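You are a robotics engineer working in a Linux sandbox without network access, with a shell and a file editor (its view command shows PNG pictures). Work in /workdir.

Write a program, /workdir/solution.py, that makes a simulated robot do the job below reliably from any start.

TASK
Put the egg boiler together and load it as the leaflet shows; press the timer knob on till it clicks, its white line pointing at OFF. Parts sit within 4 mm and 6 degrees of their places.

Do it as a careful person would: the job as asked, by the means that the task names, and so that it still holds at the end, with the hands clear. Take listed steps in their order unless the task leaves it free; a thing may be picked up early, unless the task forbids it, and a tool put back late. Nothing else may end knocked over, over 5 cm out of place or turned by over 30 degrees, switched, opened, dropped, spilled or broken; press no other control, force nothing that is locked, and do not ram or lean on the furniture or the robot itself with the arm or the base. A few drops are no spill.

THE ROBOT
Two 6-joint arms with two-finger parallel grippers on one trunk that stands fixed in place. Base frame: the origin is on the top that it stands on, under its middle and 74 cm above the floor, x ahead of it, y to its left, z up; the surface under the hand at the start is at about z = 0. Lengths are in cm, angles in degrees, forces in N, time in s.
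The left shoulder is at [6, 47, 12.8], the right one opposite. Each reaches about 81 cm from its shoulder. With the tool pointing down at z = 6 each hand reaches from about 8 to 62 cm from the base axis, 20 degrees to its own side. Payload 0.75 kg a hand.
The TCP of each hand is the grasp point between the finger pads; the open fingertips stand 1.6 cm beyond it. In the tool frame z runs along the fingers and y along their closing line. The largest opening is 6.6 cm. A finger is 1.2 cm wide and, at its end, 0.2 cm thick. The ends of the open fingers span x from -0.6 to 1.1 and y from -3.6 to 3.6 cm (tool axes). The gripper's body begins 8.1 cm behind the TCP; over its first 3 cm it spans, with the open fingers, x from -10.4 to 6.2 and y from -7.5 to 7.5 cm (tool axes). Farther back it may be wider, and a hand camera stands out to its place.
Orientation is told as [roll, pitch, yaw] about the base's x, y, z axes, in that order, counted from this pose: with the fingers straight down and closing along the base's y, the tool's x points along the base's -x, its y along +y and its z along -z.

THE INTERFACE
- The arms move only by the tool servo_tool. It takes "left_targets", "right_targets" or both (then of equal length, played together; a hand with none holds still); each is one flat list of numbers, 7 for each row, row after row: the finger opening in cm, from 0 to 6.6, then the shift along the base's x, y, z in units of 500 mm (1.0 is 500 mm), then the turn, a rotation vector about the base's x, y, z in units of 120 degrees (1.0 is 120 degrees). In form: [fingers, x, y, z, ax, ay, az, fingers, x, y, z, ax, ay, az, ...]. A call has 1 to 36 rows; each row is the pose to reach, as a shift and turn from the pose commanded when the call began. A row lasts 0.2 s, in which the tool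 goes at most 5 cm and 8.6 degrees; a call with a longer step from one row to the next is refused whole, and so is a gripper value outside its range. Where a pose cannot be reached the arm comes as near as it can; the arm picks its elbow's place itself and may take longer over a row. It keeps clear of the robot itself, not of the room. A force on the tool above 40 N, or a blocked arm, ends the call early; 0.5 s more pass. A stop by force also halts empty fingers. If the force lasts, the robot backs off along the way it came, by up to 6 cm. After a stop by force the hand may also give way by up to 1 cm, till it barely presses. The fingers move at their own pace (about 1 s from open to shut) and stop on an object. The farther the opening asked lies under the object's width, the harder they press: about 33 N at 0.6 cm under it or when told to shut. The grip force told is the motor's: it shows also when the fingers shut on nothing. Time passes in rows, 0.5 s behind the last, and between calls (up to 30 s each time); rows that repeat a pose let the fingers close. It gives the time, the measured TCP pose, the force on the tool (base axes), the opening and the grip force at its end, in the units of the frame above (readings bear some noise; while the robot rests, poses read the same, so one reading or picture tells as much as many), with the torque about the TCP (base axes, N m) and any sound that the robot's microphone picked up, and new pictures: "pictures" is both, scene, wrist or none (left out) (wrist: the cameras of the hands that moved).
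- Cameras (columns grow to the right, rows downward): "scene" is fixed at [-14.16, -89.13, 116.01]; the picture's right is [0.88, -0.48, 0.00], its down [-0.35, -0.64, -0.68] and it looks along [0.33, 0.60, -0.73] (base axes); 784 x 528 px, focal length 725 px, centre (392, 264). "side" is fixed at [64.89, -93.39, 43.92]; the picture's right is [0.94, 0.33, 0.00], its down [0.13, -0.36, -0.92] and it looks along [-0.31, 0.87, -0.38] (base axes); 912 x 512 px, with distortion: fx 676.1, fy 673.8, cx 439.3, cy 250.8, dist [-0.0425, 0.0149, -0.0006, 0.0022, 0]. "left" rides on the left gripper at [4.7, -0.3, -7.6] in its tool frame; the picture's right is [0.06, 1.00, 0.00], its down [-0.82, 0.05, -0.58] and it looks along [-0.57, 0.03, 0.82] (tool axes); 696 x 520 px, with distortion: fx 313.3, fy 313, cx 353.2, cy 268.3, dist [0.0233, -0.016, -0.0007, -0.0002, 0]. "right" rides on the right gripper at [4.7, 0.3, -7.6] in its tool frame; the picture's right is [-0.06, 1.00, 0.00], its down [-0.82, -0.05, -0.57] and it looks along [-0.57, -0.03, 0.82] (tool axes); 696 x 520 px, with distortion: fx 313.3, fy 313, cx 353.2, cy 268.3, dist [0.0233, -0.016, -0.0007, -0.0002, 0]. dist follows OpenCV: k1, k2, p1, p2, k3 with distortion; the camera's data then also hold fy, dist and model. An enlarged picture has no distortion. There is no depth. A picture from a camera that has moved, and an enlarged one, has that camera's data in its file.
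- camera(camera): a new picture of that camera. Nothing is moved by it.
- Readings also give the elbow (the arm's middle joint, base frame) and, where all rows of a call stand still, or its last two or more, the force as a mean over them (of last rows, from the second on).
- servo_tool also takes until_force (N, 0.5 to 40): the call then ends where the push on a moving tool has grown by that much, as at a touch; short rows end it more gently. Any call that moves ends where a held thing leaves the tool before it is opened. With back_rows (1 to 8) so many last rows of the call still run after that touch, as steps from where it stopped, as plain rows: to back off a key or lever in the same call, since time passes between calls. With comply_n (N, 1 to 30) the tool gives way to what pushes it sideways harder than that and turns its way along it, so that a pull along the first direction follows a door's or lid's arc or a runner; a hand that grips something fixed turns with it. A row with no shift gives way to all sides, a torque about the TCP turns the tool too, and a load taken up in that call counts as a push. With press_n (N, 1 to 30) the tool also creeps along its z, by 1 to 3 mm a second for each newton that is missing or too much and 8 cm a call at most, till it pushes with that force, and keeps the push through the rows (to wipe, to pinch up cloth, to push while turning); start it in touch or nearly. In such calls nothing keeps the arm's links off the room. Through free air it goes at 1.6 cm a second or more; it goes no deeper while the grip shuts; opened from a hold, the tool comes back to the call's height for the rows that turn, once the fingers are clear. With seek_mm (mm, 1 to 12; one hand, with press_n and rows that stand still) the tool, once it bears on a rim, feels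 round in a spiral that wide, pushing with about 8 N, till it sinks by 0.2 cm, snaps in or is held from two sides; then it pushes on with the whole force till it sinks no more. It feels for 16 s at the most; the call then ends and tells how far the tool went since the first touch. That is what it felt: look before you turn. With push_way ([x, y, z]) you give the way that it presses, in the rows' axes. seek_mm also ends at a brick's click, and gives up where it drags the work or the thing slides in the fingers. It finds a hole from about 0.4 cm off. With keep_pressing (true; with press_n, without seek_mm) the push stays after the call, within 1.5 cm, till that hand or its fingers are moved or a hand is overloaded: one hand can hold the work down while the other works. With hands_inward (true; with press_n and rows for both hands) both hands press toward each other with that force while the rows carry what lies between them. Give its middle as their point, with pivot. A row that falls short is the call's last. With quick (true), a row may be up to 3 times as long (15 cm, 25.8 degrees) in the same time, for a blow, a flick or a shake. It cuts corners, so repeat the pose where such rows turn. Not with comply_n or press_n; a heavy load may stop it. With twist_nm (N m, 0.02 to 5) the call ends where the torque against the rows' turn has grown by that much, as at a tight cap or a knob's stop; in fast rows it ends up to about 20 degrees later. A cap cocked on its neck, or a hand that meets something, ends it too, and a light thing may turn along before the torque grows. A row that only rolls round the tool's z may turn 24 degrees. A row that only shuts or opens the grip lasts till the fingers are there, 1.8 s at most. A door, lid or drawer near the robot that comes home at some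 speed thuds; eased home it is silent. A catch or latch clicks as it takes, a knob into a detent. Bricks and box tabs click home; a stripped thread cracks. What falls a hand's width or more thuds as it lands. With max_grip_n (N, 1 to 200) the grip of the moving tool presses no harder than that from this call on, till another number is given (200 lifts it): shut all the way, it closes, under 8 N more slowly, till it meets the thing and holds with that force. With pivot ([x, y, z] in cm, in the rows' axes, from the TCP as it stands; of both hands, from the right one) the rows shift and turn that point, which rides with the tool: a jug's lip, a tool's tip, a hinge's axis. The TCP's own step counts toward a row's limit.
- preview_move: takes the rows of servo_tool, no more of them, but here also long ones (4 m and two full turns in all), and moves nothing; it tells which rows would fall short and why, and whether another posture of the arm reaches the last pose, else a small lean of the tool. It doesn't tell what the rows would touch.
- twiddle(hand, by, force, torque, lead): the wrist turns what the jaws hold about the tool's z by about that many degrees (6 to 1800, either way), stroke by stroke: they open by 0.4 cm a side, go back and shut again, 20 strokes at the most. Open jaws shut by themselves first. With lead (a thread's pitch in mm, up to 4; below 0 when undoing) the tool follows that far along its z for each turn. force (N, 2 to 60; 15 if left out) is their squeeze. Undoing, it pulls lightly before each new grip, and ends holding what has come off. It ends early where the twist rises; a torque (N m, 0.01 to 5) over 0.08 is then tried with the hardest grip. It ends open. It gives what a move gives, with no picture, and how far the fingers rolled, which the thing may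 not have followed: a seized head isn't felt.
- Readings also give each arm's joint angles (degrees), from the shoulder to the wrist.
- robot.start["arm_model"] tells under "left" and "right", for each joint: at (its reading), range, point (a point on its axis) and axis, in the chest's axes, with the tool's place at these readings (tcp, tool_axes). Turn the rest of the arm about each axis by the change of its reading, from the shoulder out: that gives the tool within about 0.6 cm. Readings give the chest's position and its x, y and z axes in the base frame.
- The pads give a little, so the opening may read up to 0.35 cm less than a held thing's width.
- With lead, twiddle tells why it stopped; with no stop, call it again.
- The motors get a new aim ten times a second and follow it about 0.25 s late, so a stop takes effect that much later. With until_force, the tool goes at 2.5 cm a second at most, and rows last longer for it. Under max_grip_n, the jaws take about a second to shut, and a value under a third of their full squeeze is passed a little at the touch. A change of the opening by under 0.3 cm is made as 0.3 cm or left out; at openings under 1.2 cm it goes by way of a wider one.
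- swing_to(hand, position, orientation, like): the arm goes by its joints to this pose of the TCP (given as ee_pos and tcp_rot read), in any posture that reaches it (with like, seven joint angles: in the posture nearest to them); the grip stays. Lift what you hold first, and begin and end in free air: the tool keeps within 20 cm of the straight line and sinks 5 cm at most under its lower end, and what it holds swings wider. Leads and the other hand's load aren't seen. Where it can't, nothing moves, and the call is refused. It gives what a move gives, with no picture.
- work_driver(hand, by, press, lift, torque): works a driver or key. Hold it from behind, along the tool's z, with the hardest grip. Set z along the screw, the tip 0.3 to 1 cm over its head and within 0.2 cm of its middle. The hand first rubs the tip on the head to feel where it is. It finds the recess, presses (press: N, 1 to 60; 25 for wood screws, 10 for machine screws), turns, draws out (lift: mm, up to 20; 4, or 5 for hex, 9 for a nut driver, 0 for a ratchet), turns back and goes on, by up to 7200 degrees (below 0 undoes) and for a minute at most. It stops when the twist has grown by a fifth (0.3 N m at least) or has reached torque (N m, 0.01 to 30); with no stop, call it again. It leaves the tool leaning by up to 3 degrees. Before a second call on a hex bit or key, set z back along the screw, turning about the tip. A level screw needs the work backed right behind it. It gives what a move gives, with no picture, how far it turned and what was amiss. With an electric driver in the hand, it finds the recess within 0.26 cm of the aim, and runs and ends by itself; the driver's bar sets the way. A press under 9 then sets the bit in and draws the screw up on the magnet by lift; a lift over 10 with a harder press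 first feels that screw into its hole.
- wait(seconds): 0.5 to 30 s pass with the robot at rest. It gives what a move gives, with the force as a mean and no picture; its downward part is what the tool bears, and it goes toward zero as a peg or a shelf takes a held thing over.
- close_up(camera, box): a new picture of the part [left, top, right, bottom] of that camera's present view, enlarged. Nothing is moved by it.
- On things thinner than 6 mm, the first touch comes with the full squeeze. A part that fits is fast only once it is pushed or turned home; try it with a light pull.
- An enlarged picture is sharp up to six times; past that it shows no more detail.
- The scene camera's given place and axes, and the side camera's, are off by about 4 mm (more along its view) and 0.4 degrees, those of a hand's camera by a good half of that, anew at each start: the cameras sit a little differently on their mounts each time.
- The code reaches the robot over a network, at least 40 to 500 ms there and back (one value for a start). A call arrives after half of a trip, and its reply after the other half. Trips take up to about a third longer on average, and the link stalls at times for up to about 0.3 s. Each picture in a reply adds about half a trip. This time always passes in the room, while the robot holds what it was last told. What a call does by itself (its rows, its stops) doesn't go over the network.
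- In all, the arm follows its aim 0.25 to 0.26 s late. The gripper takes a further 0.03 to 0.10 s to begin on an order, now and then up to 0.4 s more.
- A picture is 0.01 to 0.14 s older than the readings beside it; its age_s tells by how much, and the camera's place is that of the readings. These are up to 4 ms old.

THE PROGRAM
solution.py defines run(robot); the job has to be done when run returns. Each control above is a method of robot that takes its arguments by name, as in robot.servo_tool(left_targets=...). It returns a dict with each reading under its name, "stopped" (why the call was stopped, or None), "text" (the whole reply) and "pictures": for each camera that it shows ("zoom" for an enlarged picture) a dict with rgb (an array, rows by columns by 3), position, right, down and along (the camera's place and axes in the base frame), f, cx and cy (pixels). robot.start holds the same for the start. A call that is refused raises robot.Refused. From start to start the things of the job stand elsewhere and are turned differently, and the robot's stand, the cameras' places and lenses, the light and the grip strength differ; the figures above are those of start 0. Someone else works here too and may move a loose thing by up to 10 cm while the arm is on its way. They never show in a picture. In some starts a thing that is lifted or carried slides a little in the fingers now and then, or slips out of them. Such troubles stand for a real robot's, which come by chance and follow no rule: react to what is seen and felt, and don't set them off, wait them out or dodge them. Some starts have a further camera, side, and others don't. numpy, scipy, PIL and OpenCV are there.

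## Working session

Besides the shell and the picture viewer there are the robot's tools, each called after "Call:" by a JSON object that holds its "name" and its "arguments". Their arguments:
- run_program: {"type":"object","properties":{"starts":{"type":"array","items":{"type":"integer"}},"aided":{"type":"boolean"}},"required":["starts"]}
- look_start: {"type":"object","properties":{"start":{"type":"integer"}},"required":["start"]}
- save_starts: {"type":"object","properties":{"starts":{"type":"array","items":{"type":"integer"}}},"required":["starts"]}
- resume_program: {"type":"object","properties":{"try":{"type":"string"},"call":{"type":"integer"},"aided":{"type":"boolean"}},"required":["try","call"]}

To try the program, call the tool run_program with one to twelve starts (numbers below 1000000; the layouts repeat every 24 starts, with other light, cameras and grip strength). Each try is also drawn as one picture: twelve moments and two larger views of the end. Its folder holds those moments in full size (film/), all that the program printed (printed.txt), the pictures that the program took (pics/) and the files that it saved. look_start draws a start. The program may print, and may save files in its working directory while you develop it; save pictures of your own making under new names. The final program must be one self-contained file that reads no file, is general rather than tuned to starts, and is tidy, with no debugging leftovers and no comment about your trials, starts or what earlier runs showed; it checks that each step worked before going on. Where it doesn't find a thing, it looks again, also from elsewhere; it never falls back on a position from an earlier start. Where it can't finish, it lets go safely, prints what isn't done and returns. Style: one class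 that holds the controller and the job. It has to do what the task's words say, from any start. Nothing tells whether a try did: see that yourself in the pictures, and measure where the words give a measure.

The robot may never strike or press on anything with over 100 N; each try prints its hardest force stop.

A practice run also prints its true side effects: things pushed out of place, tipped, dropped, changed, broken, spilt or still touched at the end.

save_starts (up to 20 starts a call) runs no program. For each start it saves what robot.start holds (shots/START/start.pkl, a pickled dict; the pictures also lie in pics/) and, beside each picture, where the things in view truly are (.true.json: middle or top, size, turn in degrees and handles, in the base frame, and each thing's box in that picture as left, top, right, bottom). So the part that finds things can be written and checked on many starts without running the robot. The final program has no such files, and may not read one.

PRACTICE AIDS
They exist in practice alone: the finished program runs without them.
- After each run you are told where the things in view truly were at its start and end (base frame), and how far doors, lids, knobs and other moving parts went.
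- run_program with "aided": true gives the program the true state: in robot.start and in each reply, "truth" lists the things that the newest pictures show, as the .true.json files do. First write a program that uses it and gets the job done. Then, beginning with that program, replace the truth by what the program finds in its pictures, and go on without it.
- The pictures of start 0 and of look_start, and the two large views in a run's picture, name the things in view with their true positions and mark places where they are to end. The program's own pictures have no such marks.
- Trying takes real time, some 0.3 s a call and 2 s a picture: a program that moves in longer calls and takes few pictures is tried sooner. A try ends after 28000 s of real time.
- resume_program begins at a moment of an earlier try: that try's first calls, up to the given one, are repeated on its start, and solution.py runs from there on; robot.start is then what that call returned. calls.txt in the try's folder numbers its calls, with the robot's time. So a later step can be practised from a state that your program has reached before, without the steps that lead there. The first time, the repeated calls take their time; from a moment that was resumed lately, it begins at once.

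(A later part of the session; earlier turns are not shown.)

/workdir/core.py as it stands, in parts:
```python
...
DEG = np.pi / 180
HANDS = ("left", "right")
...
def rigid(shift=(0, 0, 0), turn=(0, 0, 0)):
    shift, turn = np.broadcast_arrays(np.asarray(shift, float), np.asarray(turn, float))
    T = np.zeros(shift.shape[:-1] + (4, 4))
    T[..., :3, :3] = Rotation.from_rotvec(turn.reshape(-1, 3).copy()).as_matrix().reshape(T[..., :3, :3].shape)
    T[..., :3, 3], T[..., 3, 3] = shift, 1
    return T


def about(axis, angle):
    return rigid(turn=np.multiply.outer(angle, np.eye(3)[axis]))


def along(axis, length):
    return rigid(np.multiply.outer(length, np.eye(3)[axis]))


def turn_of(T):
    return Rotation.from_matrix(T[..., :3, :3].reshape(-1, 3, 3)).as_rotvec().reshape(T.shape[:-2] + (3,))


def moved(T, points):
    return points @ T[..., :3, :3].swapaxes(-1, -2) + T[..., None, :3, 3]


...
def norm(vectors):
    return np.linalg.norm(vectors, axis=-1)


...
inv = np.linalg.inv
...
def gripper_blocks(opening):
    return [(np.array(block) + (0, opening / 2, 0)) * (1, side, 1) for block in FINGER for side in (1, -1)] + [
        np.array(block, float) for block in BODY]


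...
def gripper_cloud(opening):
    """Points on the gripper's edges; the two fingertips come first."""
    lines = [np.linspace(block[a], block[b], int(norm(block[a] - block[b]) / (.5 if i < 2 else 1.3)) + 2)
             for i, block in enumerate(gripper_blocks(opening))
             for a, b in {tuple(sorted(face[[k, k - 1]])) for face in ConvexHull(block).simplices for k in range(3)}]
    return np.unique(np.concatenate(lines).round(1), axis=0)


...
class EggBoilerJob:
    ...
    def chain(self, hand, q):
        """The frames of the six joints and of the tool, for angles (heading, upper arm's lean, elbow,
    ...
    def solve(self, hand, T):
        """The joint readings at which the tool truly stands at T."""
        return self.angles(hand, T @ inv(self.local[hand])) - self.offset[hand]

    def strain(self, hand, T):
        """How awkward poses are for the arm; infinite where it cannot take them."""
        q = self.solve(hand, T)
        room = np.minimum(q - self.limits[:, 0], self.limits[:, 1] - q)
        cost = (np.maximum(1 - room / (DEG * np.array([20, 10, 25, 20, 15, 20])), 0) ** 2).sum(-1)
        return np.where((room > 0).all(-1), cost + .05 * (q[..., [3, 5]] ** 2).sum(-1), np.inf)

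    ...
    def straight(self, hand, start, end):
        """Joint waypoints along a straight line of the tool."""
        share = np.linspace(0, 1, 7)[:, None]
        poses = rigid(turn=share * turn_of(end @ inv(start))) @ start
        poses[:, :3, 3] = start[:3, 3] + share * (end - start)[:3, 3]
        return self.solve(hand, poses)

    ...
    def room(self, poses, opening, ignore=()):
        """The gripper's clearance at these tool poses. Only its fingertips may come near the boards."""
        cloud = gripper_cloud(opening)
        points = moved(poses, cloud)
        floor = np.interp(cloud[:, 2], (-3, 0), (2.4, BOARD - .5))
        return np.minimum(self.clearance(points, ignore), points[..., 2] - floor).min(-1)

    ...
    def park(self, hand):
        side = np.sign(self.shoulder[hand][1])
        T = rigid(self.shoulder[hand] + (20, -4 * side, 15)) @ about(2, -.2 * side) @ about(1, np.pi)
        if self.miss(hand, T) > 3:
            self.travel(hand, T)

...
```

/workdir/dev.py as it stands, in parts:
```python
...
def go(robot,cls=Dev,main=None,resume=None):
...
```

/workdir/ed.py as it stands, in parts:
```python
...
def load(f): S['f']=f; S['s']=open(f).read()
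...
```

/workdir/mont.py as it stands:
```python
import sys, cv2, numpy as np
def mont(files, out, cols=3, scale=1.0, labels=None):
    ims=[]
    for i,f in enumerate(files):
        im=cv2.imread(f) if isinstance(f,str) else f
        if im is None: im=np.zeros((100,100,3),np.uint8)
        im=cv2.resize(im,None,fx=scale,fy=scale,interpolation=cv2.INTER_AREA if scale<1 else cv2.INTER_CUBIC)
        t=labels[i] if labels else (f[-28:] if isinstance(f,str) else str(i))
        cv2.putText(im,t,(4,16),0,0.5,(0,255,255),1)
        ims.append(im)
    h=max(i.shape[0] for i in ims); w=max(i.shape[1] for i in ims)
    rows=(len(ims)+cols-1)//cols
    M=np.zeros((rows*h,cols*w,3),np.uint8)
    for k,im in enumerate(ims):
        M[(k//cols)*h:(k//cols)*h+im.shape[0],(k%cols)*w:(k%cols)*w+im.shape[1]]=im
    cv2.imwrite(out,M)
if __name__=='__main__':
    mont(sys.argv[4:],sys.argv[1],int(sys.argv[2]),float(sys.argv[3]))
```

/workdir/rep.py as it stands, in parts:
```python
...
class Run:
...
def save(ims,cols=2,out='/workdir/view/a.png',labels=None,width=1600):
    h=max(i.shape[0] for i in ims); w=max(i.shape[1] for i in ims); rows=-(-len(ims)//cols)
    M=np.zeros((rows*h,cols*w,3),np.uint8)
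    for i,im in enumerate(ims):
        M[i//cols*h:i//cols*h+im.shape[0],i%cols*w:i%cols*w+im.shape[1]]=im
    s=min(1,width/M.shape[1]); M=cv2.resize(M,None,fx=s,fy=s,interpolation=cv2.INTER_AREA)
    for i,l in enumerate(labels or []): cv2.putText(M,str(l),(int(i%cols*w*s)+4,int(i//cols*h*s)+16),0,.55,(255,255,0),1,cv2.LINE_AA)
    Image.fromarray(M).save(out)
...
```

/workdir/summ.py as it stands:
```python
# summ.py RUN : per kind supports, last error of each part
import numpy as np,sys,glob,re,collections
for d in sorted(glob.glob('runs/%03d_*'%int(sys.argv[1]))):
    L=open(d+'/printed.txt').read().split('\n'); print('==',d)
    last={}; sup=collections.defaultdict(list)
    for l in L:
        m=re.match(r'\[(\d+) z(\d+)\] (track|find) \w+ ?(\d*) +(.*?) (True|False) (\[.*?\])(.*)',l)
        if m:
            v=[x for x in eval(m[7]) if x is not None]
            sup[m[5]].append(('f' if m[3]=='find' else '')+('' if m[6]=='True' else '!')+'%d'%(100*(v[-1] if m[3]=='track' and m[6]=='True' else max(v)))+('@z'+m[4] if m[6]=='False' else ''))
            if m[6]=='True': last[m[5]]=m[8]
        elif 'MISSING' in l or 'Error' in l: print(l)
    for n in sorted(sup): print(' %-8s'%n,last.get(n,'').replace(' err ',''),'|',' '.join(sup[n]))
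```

View /workdir/view/a.png

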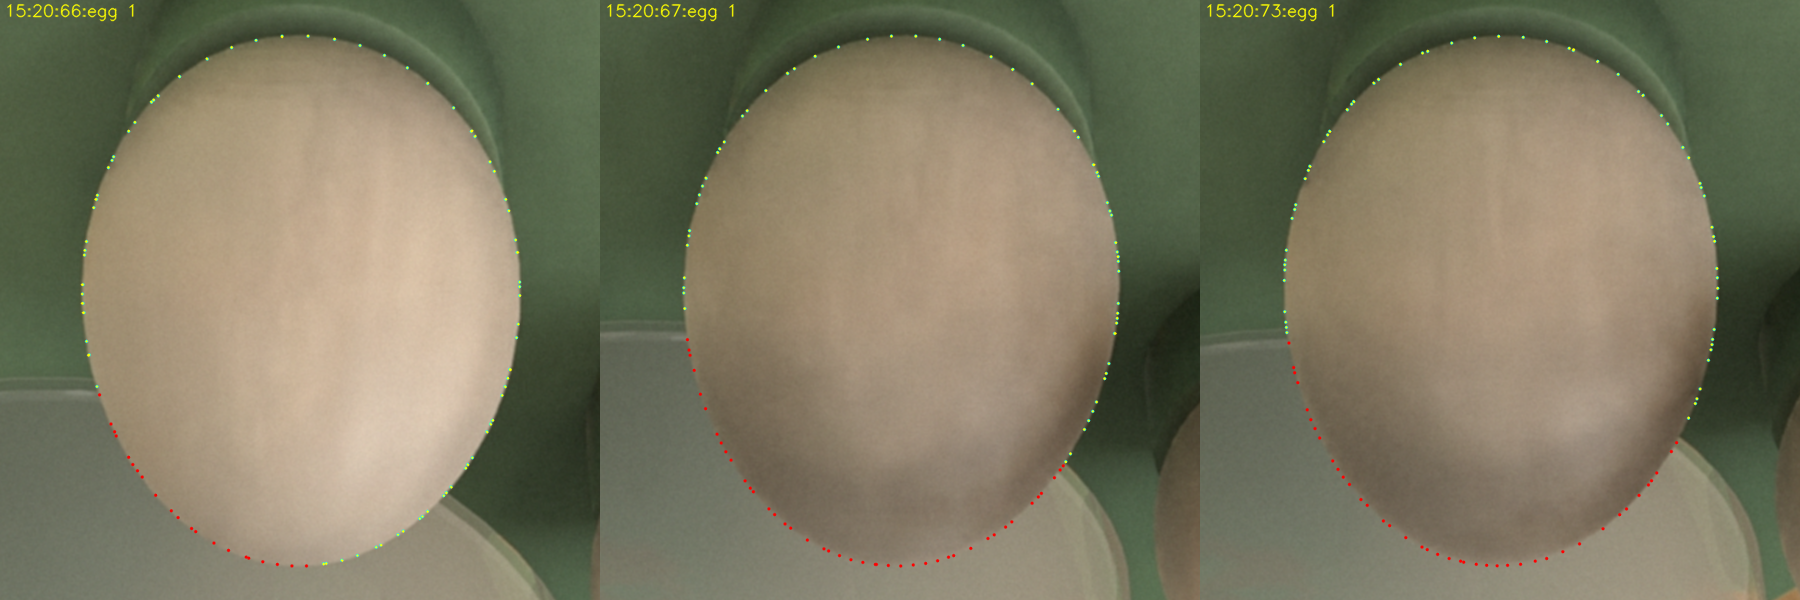

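```bash
cd /workdir; cat > x1.py <<'E'
from dev import *
import re
def main(job):
    rng=np.random.default_rng(int(abs(job.robot.start['left_ee_pos'][0])*100)); out=[]
    for h in HANDS: job.park(h)
    h='left'
    while len(out)<260:
        a=rng.uniform(-130,10)*DEG; r=rng.uniform(9,26); p=job.shoulder[h]+(r*np.cos(a),r*np.sin(a),0); p[2]=rng.uniform(2.5,9)
        T=rigid(p)@about(2,rng.uniform(0,6.3))@about(1,np.pi-rng.uniform(-50,50)*DEG)
        if not np.isfinite(job.strain(h,T)) or job.room(T,6.6)<.1: continue
        q=job.solve(h,T)
        if q[2]<125*DEG: continue
        w=np.array([job.joints[h],job.solve(h,along(2,8)@T),q])
        if not np.isfinite(job.strain(h,along(2,8)@T)): continue
        line=np.r_[np.linspace(w[0],w[1],17),job.straight(h,along(2,8)@T,T)[1:]]
        P=job.chain(h,line)[-1]
        rows=np.c_[np.full(len(P)-1,6.6),(P[1:,:3,3]-P[0,:3,3])/50,turn_of(P[1:]@inv(P[0]))/(120*DEG)]
        try: t=job.robot.preview_move(left_targets=rows.ravel().tolist())['text']
        except job.robot.Refused as e: t='REF '+str(e)
        out.append((line[1:],t))
        if len(out)<6: print(t)
    pickle.dump(out,open('prev.pkl','wb'))
E
cat > solution.py <<'E'
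import sys; sys.path.insert(0,'/workdir')
import dev, x1
def run(robot): dev.go(robot,main=x1.main)
E
OMP_NUM_THREADS=1 python3 summ.py 15 | cut -c1-250 | head -90
```

```text
== runs/015_start0
 base     [ 0.28  0.18 -0.02] tilt 0.1/0 yaw 0.4 | f89 f89 84 84 70 74 65 83 60 70 84 73 66 63 69 74 72 61 85 88 52 80 52 76 49 67 49 73 76 62 65 60 67 63 73 71 71 90 71 74 61 72 72 72 72 73 72 71 72
 cup 1    [ 0.05  0.17 -0.19] tilt 0.5/0 | f92 f92 71 93 89 89
 cup 2    [ 0.09  0.03 -0.29] tilt 0.5/0 | f82 f88 73 81 88 90 89
 cup rack [ 0.14 -0.25  0.42] tilt 0.7/0 yaw 0.4 | f88 f!44@z7 f66 f!45@z21 f!38@z f90 f90 85
 dish     [ 0.34  0.17 -0.02] tilt 0.1/0 | f!31@z1 f!38@z f!87@z f84 f83 85 86 87 81 82 76 81 79 77 86 75
 egg 1    [-0.1   0.02  0.09] tilt 0.2/0 | f!43@z1 f88 f87 86 84
 egg 2    [-0.11  0.04  0.13] tilt 0.2/0 | f!43@z1 f88 f87 87 87
 egg 3    [ 0.01 -0.06  0.2 ] tilt 101.2/101 | f!43@z1 f!48@z7 f91 f89
 egg 4    [ 0.02  0.22 -0.04] tilt 88.1/87 | f!43@z1 f!48@z7 f89 f88 79 90 87 59 !23@z82 !44@z f91 f89 91 88 !54@z90 f91 f90 90 88 !54@z97 f91 f90 90 88 !54@z104 f91 f90 90 88 !53@z111 f91 f90
 egg rack [0.19 0.25 0.  ] tilt 0.2/0 yaw -0.0 | f!95@z1 f95 f94 91 86 87 89 84 81 83 84 71 72 72 80 71 79 70 76 70 80 69 80 70 81 71 81
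 knob     [0.11 0.2  0.08] tilt 1.4/0 yaw 1.9 | f!44@z1 f85 f90 86 84 90 90 92 89 92 92 84 74 90 91 91 86 80 88 90 85 73 91 84 62
 lid      [ 0.08 -0.15  0.04] tilt 0.9/0 | f78 f79 65 57 72
 ring     [ 0.24 -0.08 -0.03] tilt 4.4/4 | f!73@z7 f73 f75 61
== runs/015_start12
 base     [ 0.42  0.05 -0.01] tilt 0.1/0 yaw 0.3 | f86 f87 76 56 64 62 62 60 65 62 64 62 67 48 83 48 84 !21@z53 !24@z 86 41 !22@z63 !27@z 77 83 !20@z72 !26@z 64 56 44 84 !21@z84 !25@z
 cup 1    [ 0.49 -0.15 -0.42] tilt 0.3/0 | f89 f92 92 91 75 67
 cup 2    [ 0.7   0.07 -0.33] tilt 0.6/0 | f82 f92 88 85 89 81 77 87
 cup rack [ 0.33 -0.37  0.21] tilt 0.6/0 yaw 0.3 | f57 f!47@z17 f!33@z f88 f90 85
 dish     [ 0.08 -0.4  -0.14] tilt 0.3/0 | f!33@z1 f!33@z f!83@z f79 f81
 egg 1    [-0.09  0.39 -0.01] tilt 0.6/0 | f!31@z1 f88 f85 85 83
 egg 2    [ 0.34  0.19 -0.34] tilt 0.5/0 | f!31@z1 f87 f87 86 80
 egg 3    [ 0.24  0.19 -0.13] tilt 1.1/0 | f!31@z1 f86 f85 87 85
 egg 4    [ 0.15  0.22 -0.45] tilt 0.5/0 | f!31@z1 f!43@z6 f88 f87
 egg rack [ 0.03  0.22 -0.05] tilt 0.3/0 yaw -0.4 | f!94@z1 f94 f94
 knob     [0.35 0.13 0.06] tilt 2.1/10 yaw -1.0 | f!33@z1 f92 f88 86 90 91 91 89 88 91 89 90 80 91 85 90 80 91 82 64 91 83 82 91 91 92 74 57 f91 f90 84 78 91 90 92 !0@z63 74 f80 f86 86 77 91 91 92 69 61 f81 f89 86 67 90 85 80 91 91 89 74
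 lid      [ 0.61 -0.29 -0.33] tilt 2.9/4 | f!32@z11 f68 f67 60 65
 ring     [ 0.32  0.48 -0.3 ] tilt 4.0/4 | f74 f71
== runs/015_start14
 base     [ 0.57  0.17 -0.01] tilt 0.2/0 yaw 0.4 | f87 f88 87 50 63 60 70 60 69 47 85 86 55 44 84 67 87 69 79 69 77 62 66 72 60 68 71 66 71 60 66 46 70 41 70 68 64 45 77 61 76 68 75 73 74 77 75 83 75 85 76 71 74 73 75 67 78 79 80 73 78 50 74 42 71 52
 cup 1    [0.55 0.19 0.  ] tilt 0.7/0 | f93 f92 89 89 81 90 92 93 91 81 86 91 66 90 57 91 84
 cup 2    [0.54 0.17 0.03] tilt 0.8/0 | f78 f91 77 89 83 83 85 90 90 86 80 87 67 86 83 89 92 91 91 91
 cup rack [0.48 0.1  0.11] tilt 0.1/0 yaw 0.0 | f!48@z1 f!89@z5 f!33@z11 f!38@z f89 f91 84 83 90 !47@z123 73 !27@z125 64 !30@z127 63 !43@z129 69 !34@z131 60 !44@z133 70 !40@z135 65 !42@z137 75 !39@z142 66 !53@z144 !44@z !46@z146 !30@z !50@z148 62 !37
 dish     [ 0.55  0.18 -0.01] tilt 0.2/0 | f!36@z f!85@z f83 f85 83 85 87 78 86 81 79 82 75 85 81
 egg 1    [0.5  0.2  0.06] tilt 1.0/1 | f!38@z1 f89 f87 85 86 78 66 !51@z68 74 70 88 64 91 90 92 90 91 90 91 90 92
 egg 2    [0.42 0.18 0.08] tilt 1.5/1 | f!38@z1 f88 f87 87 83 84 81 66 87 62 90 78 90 92 92 92 92 93 91 93
 egg 3    [0.5  0.24 0.02] tilt 0.5/1 | f!38@z1 f86 f85 86 86 85 62 88 89 87 81 87 75 93 87 92 92
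 egg 4    [0.44 0.23 0.03] tilt 0.4/1 | f!38@z1 f!47@z5 f87 f87 87 87 79 66 84 90 80 91 81 92 90
 egg rack [0.51 0.17 0.02] tilt 0.2/0 yaw 0.1 | f94 f94 83 85 88 83 68 82 83 74 78 73 77 !42@z68 72 !36@z70 72 !44@z72 74 64 72 !55@z79 70 56 70 64 61 70 67 !44@z90 62 !46@z92 56 !52@z94 65 62 68 55 65 !38@z103 60 63 69 56 75
 knob     [ 0.36  0.2  -0.  ] tilt 1.8/0 yaw 0.6 | f94 f91 92 88 91 93 92 90 92 83 85 88 89 87 87 81 89 89 73
 lid      [0.49 0.2  0.06] tilt 0.1/0 | f78 f70 45 59 65 88 64 77 56 80 59 80 64 74
 ring     [ 0.48  0.18 -0.02] tilt 0.2/0 | f!85@z5 f81 f83 82 85 85 71 56 87 71 80 72 89 72 83 79 71 80 75 82 74 73 82 72 72 71 83 69 56 80 87 88 81
== runs/015_start17
 base     [-0.18 -0.01 -0.03] tilt 0.0/0 yaw 0.4 | f90 f88 !28@z f91 f89 64 76 55 75 69 77 56 66 63 80 65 56
 cup 1    [-0.39 -0.45 -0.23] tilt 0.2/0 | f91 f92 84 82 76
 cup 2    [-0.29 -0.61 -0.18] tilt 0.2/0 | f78 f90 85 78 88 81 80
 cup rack [-0.66 -0.24  0.22] tilt 0.6/0 yaw -0.7 | f89 f!41@z6 f!92@z f91 f92 88
 dish     [-0.89 -0.26  0.02] tilt 0.1/0 | f!32@z1 f!89@z f85 f78
 egg 1    [-0.63 -0.64  0.08] tilt 0.4/0 | f!34@z1 f88 f86 85 76
 egg 2    [-0.44 -0.63  0.12] tilt 0.3/0 | f!34@z1 f86 f85 86 85
 egg 3    [-0.43 -0.12  0.04] tilt 87.0/87 | f!34@z1 f88 f!87@z10 f86 f82
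 egg 4    [-0.7  -0.18  0.17] tilt 0.1/0 | f!34@z1 f88 f!87@z11 f84 f84 57
 egg rack [-0.87 -0.7  -0.  ] tilt 0.5/0 yaw -1.8 | f!95@z1 f94 f94 89
 knob     [ 0.14  0.11 -0.77] tilt 3.5/0 yaw -0.2 | f94 f92 94 94 93 93 90 80 79 71 85 78 84 68 79 80 82 82 81 81 f88 f88 f80 f87 f81 f87 f90 f87 f90 f88
 lid      [-0.52 -0.52  0.17] tilt 0.5/0 | f80 f69 63 66
 ring     [-0.17 -1.36  0.04] tilt 5.3/5 | f!34@z1 f!78@z6 f78 f76 77
== runs/015_start20
 base     [-0.22 -0.1  -0.03] tilt 0.1/0 yaw 0.6 | f84 f85 84 78 62 78 61 72 62 66 84 74 84 77 88 70 86 68 87 68 76 !14@z58 63 59 63 56 75 71 72 68 69 69 67 70 62 69 69 68 71
 cup 1    [-0.4  -0.24 -0.07] tilt 0.5/0 | f93 f91 70 89 92
 cup 2    [-0.18 -0.02 -0.05] tilt 0.5/0 | f83 f91 89 71 87 92 84 85
 cup rack [-0.44 -0.75  0.35] tilt 0.3/0 yaw 0.2 | f!83@z1 f!88@z6 f!92@z f91 f91
 dish     [-0.08 -0.28 -0.04] tilt 0.3/0 | f84 f82 81 88 82 84 89 86 90 87 90 84 80
 egg 1    [-0.56 -0.02  0.09] tilt 1.0/0 | f!40@z1 f86 f82 83 80 64 !48@z67 f85 f85 63 !49@z73 f85 f84 63 !47@z79 f85 f85 64 !47@z85 f85 f84 63 !50@z91 f85 f84
 egg 2    [-0.8  -0.55  0.26] tilt 0.2/0 | f!40@z1 f83 f83 85 81
 egg 3    [-0.67 -0.3   0.26] tilt 0.1/0 | f!40@z1 f!87@z6 f88 f87
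 egg 4    [-0.89 -0.28  0.33] tilt 0.2/0 | f!40@z1 f!87@z6 f88 f87 75
 egg rack [-0.26 -0.11 -0.02] tilt 0.2/0 yaw -0.0 | f!94@z1 f94 f94 91 86 85 82 81 83 80 80 67 75 74 75 74 73 73 73 74 69 74 76 75 76
 knob     [-0.33 -0.27  0.1 ] tilt 2.3/0 yaw -0.9 | f92 f89 92 87 90 88 92 90 92 89 85 81 83 81 79 90 84 74
 lid      [-0.12 -0.27  0.11] tilt 0.6/0 | f87 f81 75 61 70
 ring     [-0.54 -0.85  0.17] tilt 0.3/0 | f!71@z6 f79 f54 63
== runs/015_start22
[40 z25] MISSING egg 4
 base     [ 0.22  0.1  -0.03] tilt 0.2/0 yaw -0.5 | f90 f85 88 87 69 66 62 65 48 59 51 86 51 86 76 88 75 88 72 84 72 76 80 69 73 65 65 63 71 68 75 63 66 73 73 71 54 75 70 82 64 66 68 56 79 62 72 59 73 79 68 66 77 51 78 57 77 79 77 79 76 86 80 83 81 7
 cup 1    [ 0.18  0.12 -0.03] tilt 0.4/0 | f93 f92 91 89 93 80 85 87 92 91 93 93 93 80 87 83 88 89 93 88
 cup 2    [ 0.09  0.02 -0.02] tilt 0.5/0 | f!93@z1 f72 f92 79 90 78 76 72 84 80 91 89 88 81 85 82 83 84 92 92 91 90 93 90
 cup rack [0.09 0.09 0.04] tilt 0.2/0 yaw 0.1 | f59 f!89@z6 f!45@z14 f90 f91 87 89 86 85 83 84 90 79 80 73 80 65 81 72 78 !40@z174 63 !45@z176 52 57 !38@z 78 59 54 !40@z 54 !36@z !28@z189 !47@z !28@z191 !46@z
 dish     [ 0.17  0.04 -0.01] tilt 0.2/0 | f!35@z1 f!39@z6 f!85@z f82 f83 85 86 76 69 87 82 86 89 87 87 79
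 egg 1    [0.08 0.03 0.02] tilt 0.7/1 | f!50@z1 f89 f87 86 88 88 87 88 84 75 74 91 91 91 92 92 92 92 92 93
 egg 2    [0.1  0.15 0.02] tilt 0.5/1 | f!50@z1 f!53@z6 f91 f90 89 90 90 90 85 93 89 92 75 92 88 94 91
 egg 3    [0.15 0.11 0.07] tilt 1.6/2 | f!50@z1 f!53@z6 f90 f89 90 90 89 73 89 70 91 79 91 92 93 92 93 92
 egg 4    [0.11 0.09 0.06] tilt 0.3/0 | f!50@z1 f!53@z6 f!34@z10 f!56@z14 f!55@z16 f!43@z f!44@z f!39@z f!42@z f!39@z f79 f62 !0@z f!46@z !53@z f!35@z f74 f77 86 83 !50@z f87 f85 88 85 56 68 89 90 93 92 91 92 92 91 91
 egg rack [0.03 0.08 0.03] tilt 0.3/0 yaw 0.2 | f!95@z1 f95 f95 92 89 91 f95 f95 90 90 90 85 81 78 82 75 81 87 83 69 79 76 78 75 71 75 !51@z !50@z 65 56 82 51 75 51 74 63 64 !47@z130 67 !54@z132 66 !51@z134 63 64 65 55 64 53 72 79 67 63 66
 knob     [0.01 0.08 0.03] tilt 1.8/0 yaw 0.7 | f!36@z1 f93 f82 92 90 92 92 93 89 89 92 88 85 91 84 81 91 84 60
 lid      [0.13 0.04 0.1 ] tilt 0.0/0 | f80 f73 70 72 76 79 82 83 59 66 65 56 64 59 67 62
 ring     [ 0.19  0.07 -0.01] tilt 0.2/0 | f84 f80 80 80 82 84 71 38 56 55 57 56 72 55 70 70 65 69 71 70 81 66 52 76 53 86 79 83
== runs/015_start3
 base     [ 0.12  0.26 -0.03] tilt 0.2/0 yaw 0.9 | f91 f90 87 63 72 56 76 65 70 56 83 88 60 78 46 72 43 70 !39@z 68 79 54 66 57 67 48 77 72 76 74 76 73 76 73 76 74 74 72 74
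 cup 1    [-0.49  0.23 -0.25] tilt 0.4/0 | f93 f91 93 83 88
 cup 2    [-0.15  0.5  -0.19] tilt 0.6/0 | f74 f91 70 81 91 88 88 82
 cup rack [-0.16 -0.37  0.38] tilt 0.6/0 yaw 0.9 | f89 f!44@z7 f91 f92 87
```

Call:
{"name": "run_program", "arguments": {"starts": [3,5,8]}}

```text
start 3: the program ran to its end; ended at 107 s after 262 calls; force stops 0; side effects: none; picture: runs/016_start3/film.png
truly, at the start (base frame, cm): egg boiler base middle [37.0, 0.0, 3.9], turned -90.0 degrees; water dish middle [25.4, -40.3, 1.6], turned 2.0 degrees; red egg rack middle [28.5, 19.3, 3.4], turned -92.0 degrees; white egg middle [16.8, 35.2, 2.2], turned -90.0 degrees; white egg middle [31.8, 40.1, 4.3], turned -92.0 degrees; white egg middle [24.8, 33.5, 4.3], turned -92.0 degrees; white egg middle [31.6, 33.3, 4.3], turned -92.0 degrees; steam ring middle [48.9, 39.0, 4.1], turned 15.0 degrees; white cup rack middle [27.5, -20.4, 3.1], turned -88.0 degrees; poaching cup middle [42.8, 20.3, 2.2], turned -92.0 degrees; poaching cup middle [49.1, 14.6, 2.2], turned -92.0 degrees; boiler lid middle [43.8, -35.5, 5.0], turned -88.0 degrees; timer knob middle [39.1, -17.7, 1.7], turned 68.0 degrees; green drying board middle [37.0, 27.5, 1.2], turned -92.0 degrees; green drying board middle [36.0, -28.3, 0.4], turned -88.0 degrees; egg boiler leaflet middle [66.5, 5.2, 13.3], turned -90.0 degrees
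truly, at the end (base frame, cm): egg boiler base middle [37.0, 0.0, 3.9], turned -90.0 degrees; water dish middle [25.4, -40.3, 1.6], turned 2.0 degrees; red egg rack middle [28.5, 19.3, 3.4], turned -92.0 degrees; white egg middle [16.8, 35.2, 2.2], turned -90.0 degrees; white egg middle [31.8, 40.1, 4.3], turned -92.0 degrees; white egg middle [24.8, 33.5, 4.3], turned -92.0 degrees; white egg middle [31.6, 33.3, 4.3], turned -92.0 degrees; steam ring middle [48.9, 39.0, 4.1], turned 15.0 degrees; white cup rack middle [27.5, -20.4, 3.1], turned -88.0 degrees; poaching cup middle [42.8, 20.3, 2.2], turned -92.0 degrees; poaching cup middle [49.1, 14.6, 2.2], turned -92.0 degrees; boiler lid middle [43.8, -35.5, 5.0], turned -88.0 degrees; timer knob middle [39.1, -17.7, 1.7], turned 68.0 degrees; red napkin middle [30.8, -57.2, 2.1], its own corners [[31.3, -55.2, 0.1], [40.4, -59.6, 0.2], [37.1, -49.0, 0.1], [20.7, -53.4, 0.1]], 33% lying open; green drying board middle [37.0, 27.5, 1.2], turned -92.0 degrees; green drying board middle [36.0, -28.3, 0.4], turned -88.0 degrees
all short: row 18, 19, 20, 21, 22 (row 18: the arm would meet the robot's body; short by 1.6 cm and 0.0 degrees; no clear posture reaches the last pose from here)
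left hand would fall short: row 20, 21, 22 (row 20: the arm would meet the robot's body; short by 1.4 cm and 0.0 degrees; no clear posture reaches the last pose from here)
every row is in reach
offsets {'left': array([0., 0., 0., 0., 0., 0.]), 'right': array([0., 0., 0., 0., 0., 0.])}
real 110 s {'servo_tool': 5, 'preview_move': 104}

start 5: the program ran to its end; ended at 71 s after 262 calls; force stops 0; side effects: none; picture: runs/016_start5/film.png
truly, at the start (base frame, cm): egg boiler base middle [36.4, -0.1, 3.9], turned -93.0 degrees; water dish middle [25.8, -38.4, 1.6], turned -88.0 degrees; red egg rack middle [29.3, 19.5, 3.4], turned -90.0 degrees; white egg middle [16.1, 37.1, 2.2], turned -89.0 degrees; white egg middle [31.9, 40.4, 4.3], turned -90.0 degrees; white egg middle [16.5, 29.7, 2.9], turned 33.0 degrees; white egg middle [31.9, 33.6, 4.3], turned -90.0 degrees; steam ring middle [50.4, 41.3, 4.0], turned -142.0 degrees; white cup rack middle [26.8, -20.2, 3.1], turned -88.0 degrees; poaching cup middle [43.5, 21.0, 2.2], turned -90.0 degrees; poaching cup middle [50.0, 15.5, 2.2], turned -90.0 degrees; boiler lid middle [50.5, -42.3, 4.7], turned 118.0 degrees; timer knob middle [37.6, -17.1, 1.7], turned -13.0 degrees; green drying board middle [37.5, 28.0, 1.2], turned -90.0 degrees; green drying board middle [35.4, -28.0, 0.4], turned -88.0 degrees; egg boiler leaflet middle [66.1, 4.6, 13.3], turned -92.0 degrees
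truly, at the end (base frame, cm): egg boiler base middle [36.4, -0.1, 3.9], turned -93.0 degrees; water dish middle [25.8, -38.4, 1.6], turned -88.0 degrees; red egg rack middle [29.3, 19.5, 3.4], turned -90.0 degrees; white egg middle [16.1, 37.1, 2.2], turned -89.0 degrees; white egg middle [31.9, 40.4, 4.3], turned -90.0 degrees; white egg middle [16.5, 29.7, 2.9], turned 33.0 degrees; white egg middle [31.9, 33.6, 4.3], turned -90.0 degrees; steam ring middle [50.4, 41.3, 4.0], turned -142.0 degrees; white cup rack middle [26.8, -20.2, 3.1], turned -88.0 degrees; poaching cup middle [43.5, 21.0, 2.2], turned -90.0 degrees; poaching cup middle [50.0, 15.5, 2.2], turned -90.0 degrees; boiler lid middle [50.5, -42.3, 4.7], turned 118.0 degrees; timer knob middle [37.6, -17.1, 1.7], turned -13.0 degrees; red napkin middle [30.8, -57.2, 2.1], its own corners [[31.3, -55.2, 0.1], [40.4, -59.6, 0.2], [37.1, -49.0, 0.1], [20.7, -53.4, 0.1]], 33% lying open; green drying board middle [35.4, -28.0, 0.4], turned -88.0 degrees; green drying board middle [37.5, 28.0, 1.2], turned -90.0 degrees
[1 z-1] travel left [25.99 42.98 27.8 ] q [-11. -18.  96.  -0. 102.   1.] miss [ 0.26 -0.14 -0.49] 2.3s cpu 0.0
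[2 z-1] travel right [ 25.99 -43.02  27.8 ] q [ 10. -17.  94.   2. 103.  -2.] miss [ 0.15  0.02 -1.06] 4.0s cpu 0.0
every row is in reach
every row is in reach
every row is in reach
every row is in reach
every row is in reach
offsets {'left': array([0., 0., 0., 0., 0., 0.]), 'right': array([0., 0., 0., 0., 0., 0.])}
real 82 s {'servo_tool': 5, 'preview_move': 76}

start 8: the program ran to its end; ended at 22 s after 262 calls; force stops 0; side effects: none; picture: runs/016_start8/film.png
truly, at the start (base frame, cm): egg boiler base middle [39.7, -1.3, 3.9], turned -89.0 degrees; water dish middle [24.8, -37.5, 1.6], turned 67.0 degrees; red egg rack middle [29.3, 18.3, 3.4], turned -91.0 degrees; white egg middle [18.1, 38.8, 2.1], turned -88.0 degrees; white egg middle [32.1, 39.2, 4.3], turned -91.0 degrees; white egg middle [22.3, 29.7, 3.7], turned 23.0 degrees; white egg middle [32.0, 32.4, 4.3], turned -91.0 degrees; steam ring middle [50.3, 41.6, 4.0], turned -22.0 degrees; white cup rack middle [29.3, -19.8, 3.1], turned -90.0 degrees; poaching cup middle [43.5, 19.7, 2.2], turned -91.0 degrees; poaching cup middle [50.0, 14.1, 2.2], turned -91.0 degrees; boiler lid middle [45.0, -35.5, 5.0], turned -90.0 degrees; timer knob middle [49.2, -17.3, 1.7], turned 77.0 degrees; red napkin middle [30.8, -57.2, 2.1], its own corners [[31.3, -55.2, 0.1], [40.4, -59.6, 0.2], [37.1, -49.0, 0.1], [20.7, -53.4, 0.1]], 33% lying open; green drying board middle [37.6, 26.7, 1.2], turned -91.0 degrees; green drying board middle [37.5, -28.0, 0.4], turned -90.0 degrees
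truly, at the end (base frame, cm): egg boiler base middle [39.7, -1.3, 3.9], turned -89.0 degrees; water dish middle [24.8, -37.5, 1.6], turned 67.0 degrees; red egg rack middle [29.3, 18.3, 3.4], turned -91.0 degrees; white egg middle [18.1, 38.8, 2.1], turned -88.0 degrees; white egg middle [32.1, 39.2, 4.3], turned -91.0 degrees; white egg middle [22.3, 29.7, 3.7], turned 23.0 degrees; white egg middle [32.0, 32.4, 4.3], turned -91.0 degrees; steam ring middle [50.3, 41.6, 4.0], turned -22.0 degrees; white cup rack middle [29.3, -19.8, 3.1], turned -90.0 degrees; poaching cup middle [43.5, 19.7, 2.2], turned -91.0 degrees; poaching cup middle [50.0, 14.1, 2.2], turned -91.0 degrees; boiler lid middle [45.0, -35.5, 5.0], turned -90.0 degrees; timer knob middle [49.2, -17.3, 1.7], turned 77.0 degrees; red napkin middle [30.8, -57.2, 2.1], its own corners [[31.3, -55.2, 0.1], [40.4, -59.6, 0.2], [37.1, -49.0, 0.1], [20.7, -53.4, 0.1]], 33% lying open; green drying board middle [37.5, -28.0, 0.4], turned -90.0 degrees; green drying board middle [37.6, 26.7, 1.2], turned -91.0 degrees
he tool turned by [29.0, 8.0, 0.0] degrees about the base axes)
left hand would fall short: row 20, 21, 22 (row 20: the arm would meet the robot's body; short by 1.0 cm and 0.0 degrees; no clear posture reaches the last pose from here; it does with the tool turned by [-5.0, 30.0, 2.0] degrees about the base axes)
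every row is in reach
every row is in reach
offsets {'left': array([0., 0., 0., 0., 0., 0.]), 'right': array([0., 0., 0., 0., 0., 0.])}
real 47 s {'servo_tool': 4, 'preview_move': 43}
```

```bash
cd /workdir; cat > /tmp/p.py <<'E'
from rep import *
import re,collections
R=Run('runs/016_start3'); j=R.job
Q=[];Y=[];why=collections.Counter()
for d in glob.glob('runs/016_*'):
    for line,t in pickle.load(open(d+'/prev.pkl','rb')):
        m=re.search(r'\(row (\d+): ([^;]*); short by ([\d.]+) cm',t)
        why[m.group(2) if m else t[:30]]+=1
        if not m: Q+=list(line[-6:]); Y+=[0]*6
        elif 'body' in m.group(2):
            k=int(m.group(1))-1; Q+=list(line[max(k-3,0):k+1]); Y+=[0]*(k-max(k-3,0))+[1]
print(why); Q=np.array(Q); Y=np.array(Y); pickle.dump((Q,Y),open('/tmp/qy.pkl','wb'))
F=j.chain('left',Q); T=F[-1]; S=j.shoulder['left']
cl=gripper_cloud(6.6); P=moved(T,cl)
# distances: gripper cloud to base axis, to the upper arm; wrist to upper arm
def seg(P,a,b):
    d=b-a; t=np.clip(((P-a)*d).sum(-1)/(d*d).sum(-1),0,1); return norm(P-a-t[...,None]*d)
E=F[2][:,None,:3,3]; S0=np.broadcast_to(S,E.shape)
ax=moved(T,np.c_[np.zeros((11,2)),np.linspace(-20,0,11)])
f=dict(cloud_base=seg(P,S0*(1,1,0),S0).min(1),cloud_upper=seg(P,S0,E).min(1),axis_base=seg(ax,S0*(1,1,0),S0).min(1),axis_upper=seg(ax,S0,E).min(1),elbow=np.degrees(Q[:,2]),span=norm(ax[:,0]-S),
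  cloud_sh=norm(P-S).min(1),minz=P[:,cl[:,2]<-3,2].min(1))
for k,v in f.items(): print(k,'bad',np.percentile(v[Y==1],[0,5,25,50,75,95,100]).round(1),'ok',np.percentile(v[Y==0],[0,1,5,25,50,95,100]).round(1))
i=np.nonzero(Y)[0]; i=i[np.argsort(-f['axis_base'][i])][:25]
for k in i: print(np.degrees(Q[k]).round(),T[k,:3,3].round(1),{a:round(b[k],1) for a,b in f.items()}.values())
E
PYTHONPATH=. python3 /tmp/p.py | sed 's/np.float64//g; s/dict_values//'
```

```text
Traceback (most recent call last):
  File "/tmp/p.py", line 1, in <module>
    from rep import *
  File "/workdir/rep.py", line 4, in <module>
    from core import *
  File "/workdir/core.py", line 11, in <module>
    import cv2
ModuleNotFoundError: No module named 'cv2'
```

```bash
cd /workdir; echo $PYTHONPATH; cp /tmp/p.py p_.py; python3 p_.py | sed 's/np.float64//g; s/dict_values//'
```

```text
Counter({'every row is in reach': 473, "the arm would meet the robot's body": 214, 'joint 6 at its end (1 is at the shoulder)': 93})
cloud_base bad [ 4.9  5.6  6.8  7.7  8.6  9.9 11.2] ok [ 5.   6.2  7.2  9.7 11.9 16.8 19.5]
cloud_upper bad [ 4.9  5.6  6.8  7.7  8.6 10.  12. ] ok [ 5.   6.2  7.2  9.6 11.7 16.6 19.5]
axis_base bad [ 9.  10.5 12.1 13.6 14.7 16.2 17.6] ok [ 9.  10.6 12.3 15.7 18.2 23.7 25.8]
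axis_upper bad [ 9.6 11.  12.5 13.8 14.9 16.3 17.8] ok [ 9.  10.7 12.4 15.9 18.3 23.6 25.8]
elbow bad [124.1 128.2 134.2 138.5 141.6 150.9 158.2] ok [116.3 119.1 122.  127.  131.7 145.8 156.6]
span bad [11.5 15.2 19.9 21.5 23.6 26.5 28.4] ok [12.3 15.3 17.8 22.3 24.8 29.4 32. ]
cloud_sh bad [ 4.9  5.6  6.8  7.8  8.7 10.1 12.1] ok [ 5.   6.2  7.2  9.7 11.9 16.8 19.5]
minz bad [ 3.9  5.7  7.8 10.  11.2 12.3 13.2] ok [ 2.6  4.5  6.2  9.2 11.5 16.2 18.8]
[-20.   1. 139. -36.  65. 142.] [15.6 32.   4.6] ([(10.1), (10.1), (17.6), (17.8), (138.6), (21.4), (10.1), (5.3)])
[-24.  -8. 139.  -6.  53. -49.] [20.8 38.5  3.6] ([(10.2), (10.3), (17.1), (17.6), (139.2), (21.2), (10.3), (6.8)])
[  -6.   -6.  140.   15.   53. -125.] [22.9 49.2  3.1] ([(9.6), (9.7), (17.0), (17.5), (139.8), (20.8), (9.7), (5.5)])
[ -71.   -7.  139.   27.   63. -130.] [18.4 35.4  5.3] ([(9.5), (9.5), (17.0), (17.1), (138.8), (21.3), (9.5), (6.8)])
[-102.  -15.  141.   15.   55. -100.] [ 6.6 30.   5.2] ([(9.1), (9.1), (16.7), (16.7), (140.6), (20.4), (9.1), (7.7)])
[-32. -15. 148.  41.  28. 109.] [28.  40.6  4.8] ([(7.5), (7.7), (16.6), (15.9), (147.9), (16.7), (7.7), (6.6)])
[-79. -10. 143.  32.  55.  62.] [17.5 33.6  4.5] ([(8.8), (8.8), (16.5), (16.5), (143.4), (19.0), (8.8), (6.6)])
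[ 25. -13. 146. -32.  48. 102.] [24.4 47.   4. ] ([(8.7), (8.7), (16.3), (16.3), (145.5), (18.0), (8.7), (5.7)])
[-50. -14. 149.  63.  35.  78.] [27.8 36.8  6. ] ([(9.1), (9.6), (16.2), (15.5), (149.0), (16.2), (9.6), (6.1)])
[-169.  -10.  146.   50.   61. -128.] [-5.5 31.2  6.7] ([(8.7), (8.7), (16.2), (16.2), (145.9), (17.8), (8.7), (7.0)])
[-22. -15. 141.  21.  58.  70.] [22.5 46.7  5.6] ([(8.6), (8.6), (16.2), (16.2), (141.2), (20.2), (8.6), (8.2)])
[ -34.  -12.  142.    1.   51. -144.] [19.5 38.1  3.5] ([(7.4), (7.4), (16.2), (16.4), (142.1), (19.7), (7.4), (6.6)])
[-157.    3.  135.   31.   77. -150.] [-1.5 32.7  6.5] ([(9.6), (9.6), (16.1), (16.9), (134.7), (23.4), (9.6), (6.8)])
[-28. -15. 135. -12.  67. 128.] [18.  36.3  7.6] ([(9.3), (9.3), (16.1), (16.5), (135.4), (23.0), (9.3), (10.0)])
[-12. -17. 140. -26.  64. -66.] [18.5 36.2  7.3] ([(8.3), (8.3), (16.0), (16.0), (140.5), (20.5), (8.3), (9.5)])
[ 34. -13. 137. -22.  69. -51.] [21.7 49.1  7.6] ([(8.7), (8.7), (15.8), (16.1), (136.9), (22.3), (8.7), (9.8)])
[-75. -12. 138. -11.  61. -50.] [ 6.8 31.2  5.5] ([(8.8), (8.8), (15.8), (16.4), (138.3), (21.6), (8.8), (8.4)])
[-106.  -19.  139.    9.   62.   74.] [ 4.3 31.3  6.9] ([(8.4), (8.4), (15.8), (15.9), (138.9), (21.3), (8.4), (10.0)])
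[ -64.  -14.  137.   17.   66. -127.] [17.4 36.   6.9] ([(8.6), (8.6), (15.8), (16.2), (137.3), (22.1), (8.6), (9.0)])
[ -39.  -18.  143.   -4.   52. -130.] [17.8 36.   4.8] ([(8.4), (8.4), (15.7), (15.7), (142.9), (19.3), (8.4), (8.1)])
[-71.  -8. 145.  47.  67.  45.] [22.8 39.9  6.8] ([(8.0), (8.0), (15.7), (15.7), (145.3), (18.1), (8.0), (5.8)])
[ 30.  -4. 141. -40.  75. 143.] [21.7 41.9  7.4] ([(8.2), (8.2), (15.7), (15.7), (141.1), (20.2), (8.2), (7.5)])
[  8. -16. 141.  -9.  58. -67.] [21.7 46.4  5.4] ([(8.1), (8.1), (15.7), (15.9), (140.5), (20.5), (8.1), (8.4)])
[-169.   -8.  138.   31.   74. -138.] [-4.1 34.9  7.7] ([(8.4), (8.4), (15.7), (15.8), (138.3), (21.6), (8.4), (8.5)])
[-45.   7. 137. -34.  78. -26.] [ 5.9 31.4  6.1] ([(8.8), (8.8), (15.6), (16.3), (136.8), (22.3), (8.8), (3.9)])
```

```bash
cd /workdir; cat > p_.py <<'E'
from rep import *
import re
from scipy.optimize import minimize
R=Run('runs/016_start3'); j=R.job
Q,Y=pickle.load(open('/tmp/qy.pkl','rb'))
F=j.chain('left',Q); T=F[-1]; S=j.shoulder['left']; E=F[2][:,:3,3]
# shoulder point and the base column in tool coordinates
Ti=inv(T); s=moved(Ti,S[None])[:,0]
def err(v,rng=np.arange(0,20,.1)):
    e=[((v<t)!=Y).sum() for t in rng]; return min(e),round(rng[np.argmin(e)],1)
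def box(p,lo,hi): return norm(np.maximum(np.maximum(np.array(lo)-p,p-np.array(hi)),0))
col=moved(Ti,np.c_[np.full(14,6),np.full(14,47),np.arange(0,14)]); up=moved(Ti,S+np.linspace(0,1,20)[None,:,None]*(E-S)[:,None])
print(len(Y),Y.sum())
for nm,p in (('sh',s[:,None]),('col',col),('up',up)):
    print(nm,'box',err(box(p,(-10.4,-7.5,-11.1),(6.2,7.5,-8.1)).min(1)),'cloud',err(norm(p[:,:,None]-gripper_cloud(6.6)[::4]).min((1,2))))
im=np.full((800,1600,3),255,np.uint8)
for p,y in sorted(zip(s,Y),key=lambda a:a[1]):
    c=(255,0,0) if y else (0,160,0)
    cv2.circle(im,(int(400+p[0]*15),int(400-p[1]*15)),2,c,-1); cv2.circle(im,(int(1200+np.hypot(*p[:2])*15-200),int(200-p[2]*15)),2,c,-1)
cv2.rectangle(im,(int(400-10.4*15),int(400-7.5*15)),(int(400+6.2*15),int(400+7.5*15)),(0,0,0))
Image.fromarray(im).save('view/a.png')
n=0
for d in glob.glob('runs/016_*'):
    for line,t in pickle.load(open(d+'/prev.pkl','rb')):
        m=re.search(r'\(row (\d+): joint 6',t)
        if m and n<8: n+=1; k=int(m.group(1))-1; print(k,np.degrees(line[k-1]).round(),np.degrees(line[k]).round(),np.degrees(line[-1]).round())
E
python3 p_.py
```

```text
3694 214
sh box (np.int64(214), np.float64(0.0)) cloud (np.int64(211), np.float64(5.7))
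col box (np.int64(214), np.float64(0.0)) cloud (np.int64(212), np.float64(5.6))
up box (np.int64(214), np.float64(0.0)) cloud (np.int64(211), np.float64(5.7))
10 [-77. -14. 114.   2.  76.  99.] [-84. -13. 116.   2.  73. 109.] [-117.   -1.  134.    4.   41.  156.]
14 [-61. -15. 127. -20.  91. 124.] [-64. -15. 130. -22.  90. 133.] [-68.  -2. 140. -25.  69. 151.]
15 [-96. -35. 135.  22.  78.  87.] [-102.  -36.  137.   23.   76.   93.] [-102.  -26.  150.   28.   56.   83.]
11 [-68. -19. 116.   6.  70. 107.] [-73. -19. 118.   6.  67. 117.] [-94. -11. 136.  11.  37. 151.]
11 [-113.  -29.  126.   25.   77.   68.] [-123.  -30.  128.   28.   74.   74.] [-160.  -23.  151.   48.   48.   80.]
13 [-87. -23. 126.  34.  65.  81.] [-93. -23. 128.  37.  62.  87.] [-105.  -12.  144.   57.   42.   78.]
13 [-103.  -13.  112.    3.   80.   76.] [-110.  -12.  113.    4.   78.   82.] [-124.   -4.  127.    5.   57.   92.]
14 [-115.   -6.  116.    0.   70.   66.] [-122.   -5.  118.    0.   67.   71.] [-129.    5.  128.    0.   47.   75.]
```

View /workdir/view/a.png

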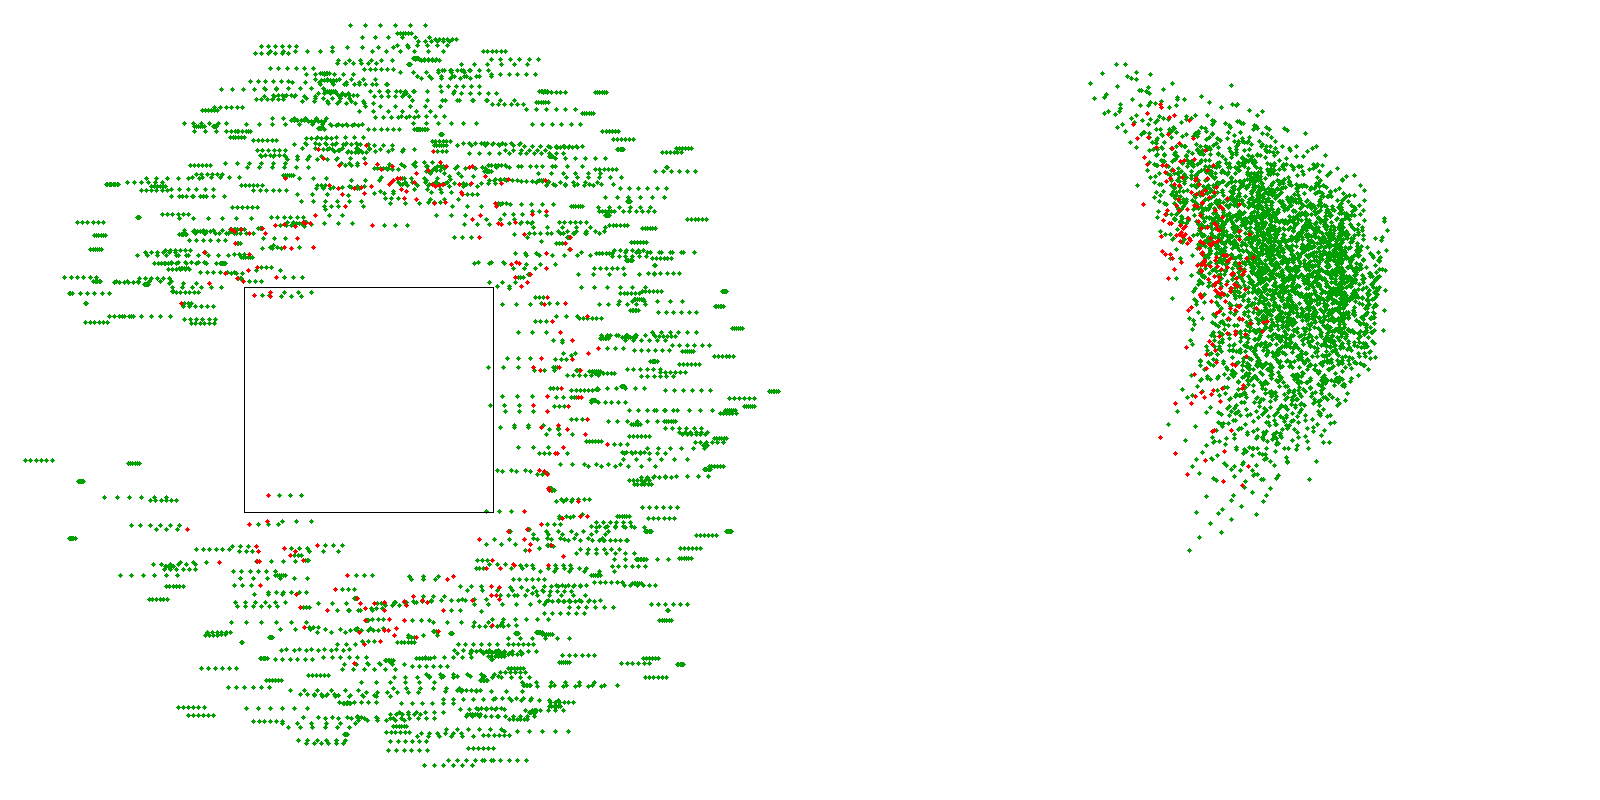

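```bash
cd /workdir; cat > p_.py <<'E'
from rep import *
R=Run('runs/016_start3'); j=R.job
Q,Y=pickle.load(open('/tmp/qy.pkl','rb'))
F=j.chain('left',Q); T=F[-1]
blocks=gripper_blocks(6.6)
im=np.full((1000,1750,3),255,np.uint8); k=22
for c,ids in enumerate(([2,3],[4],[5],[6],[7])):
    pts=[]
    for i in ids:
        b=blocks[i]; w=np.random.default_rng(0).dirichlet(np.ones(len(b))*.12,1500); pts.append(w@b)
    P=moved(inv(F[1])@T,np.concatenate(pts))
    i=(np.hypot(P[...,0],P[...,1])+.3*np.abs(P[...,2])).argmin(1); p=P[np.arange(len(P)),i]
    for q,y in sorted(zip(p,Y),key=lambda a:a[1]):
        if np.hypot(*q[:2])>15: continue
        col=(255,0,0) if y else (0,160,0)
        cv2.circle(im,(int(c*350+np.hypot(*q[:2])*k),int(250-q[2]*k)),2,col,-1); cv2.circle(im,(int(c*350+q[0]*k),int(750-q[1]*k)),2,col,-1)
    for x in (0,5,10): cv2.line(im,(c*350+x*k,0),(c*350+x*k,1000),(0,0,0))
cv2.line(im,(0,250),(1750,250),(0,0,0)); cv2.line(im,(0,750),(1750,750),(0,0,0))
Image.fromarray(im).save('view/a.png')
E
python3 p_.py
```

```text
(no output)
```

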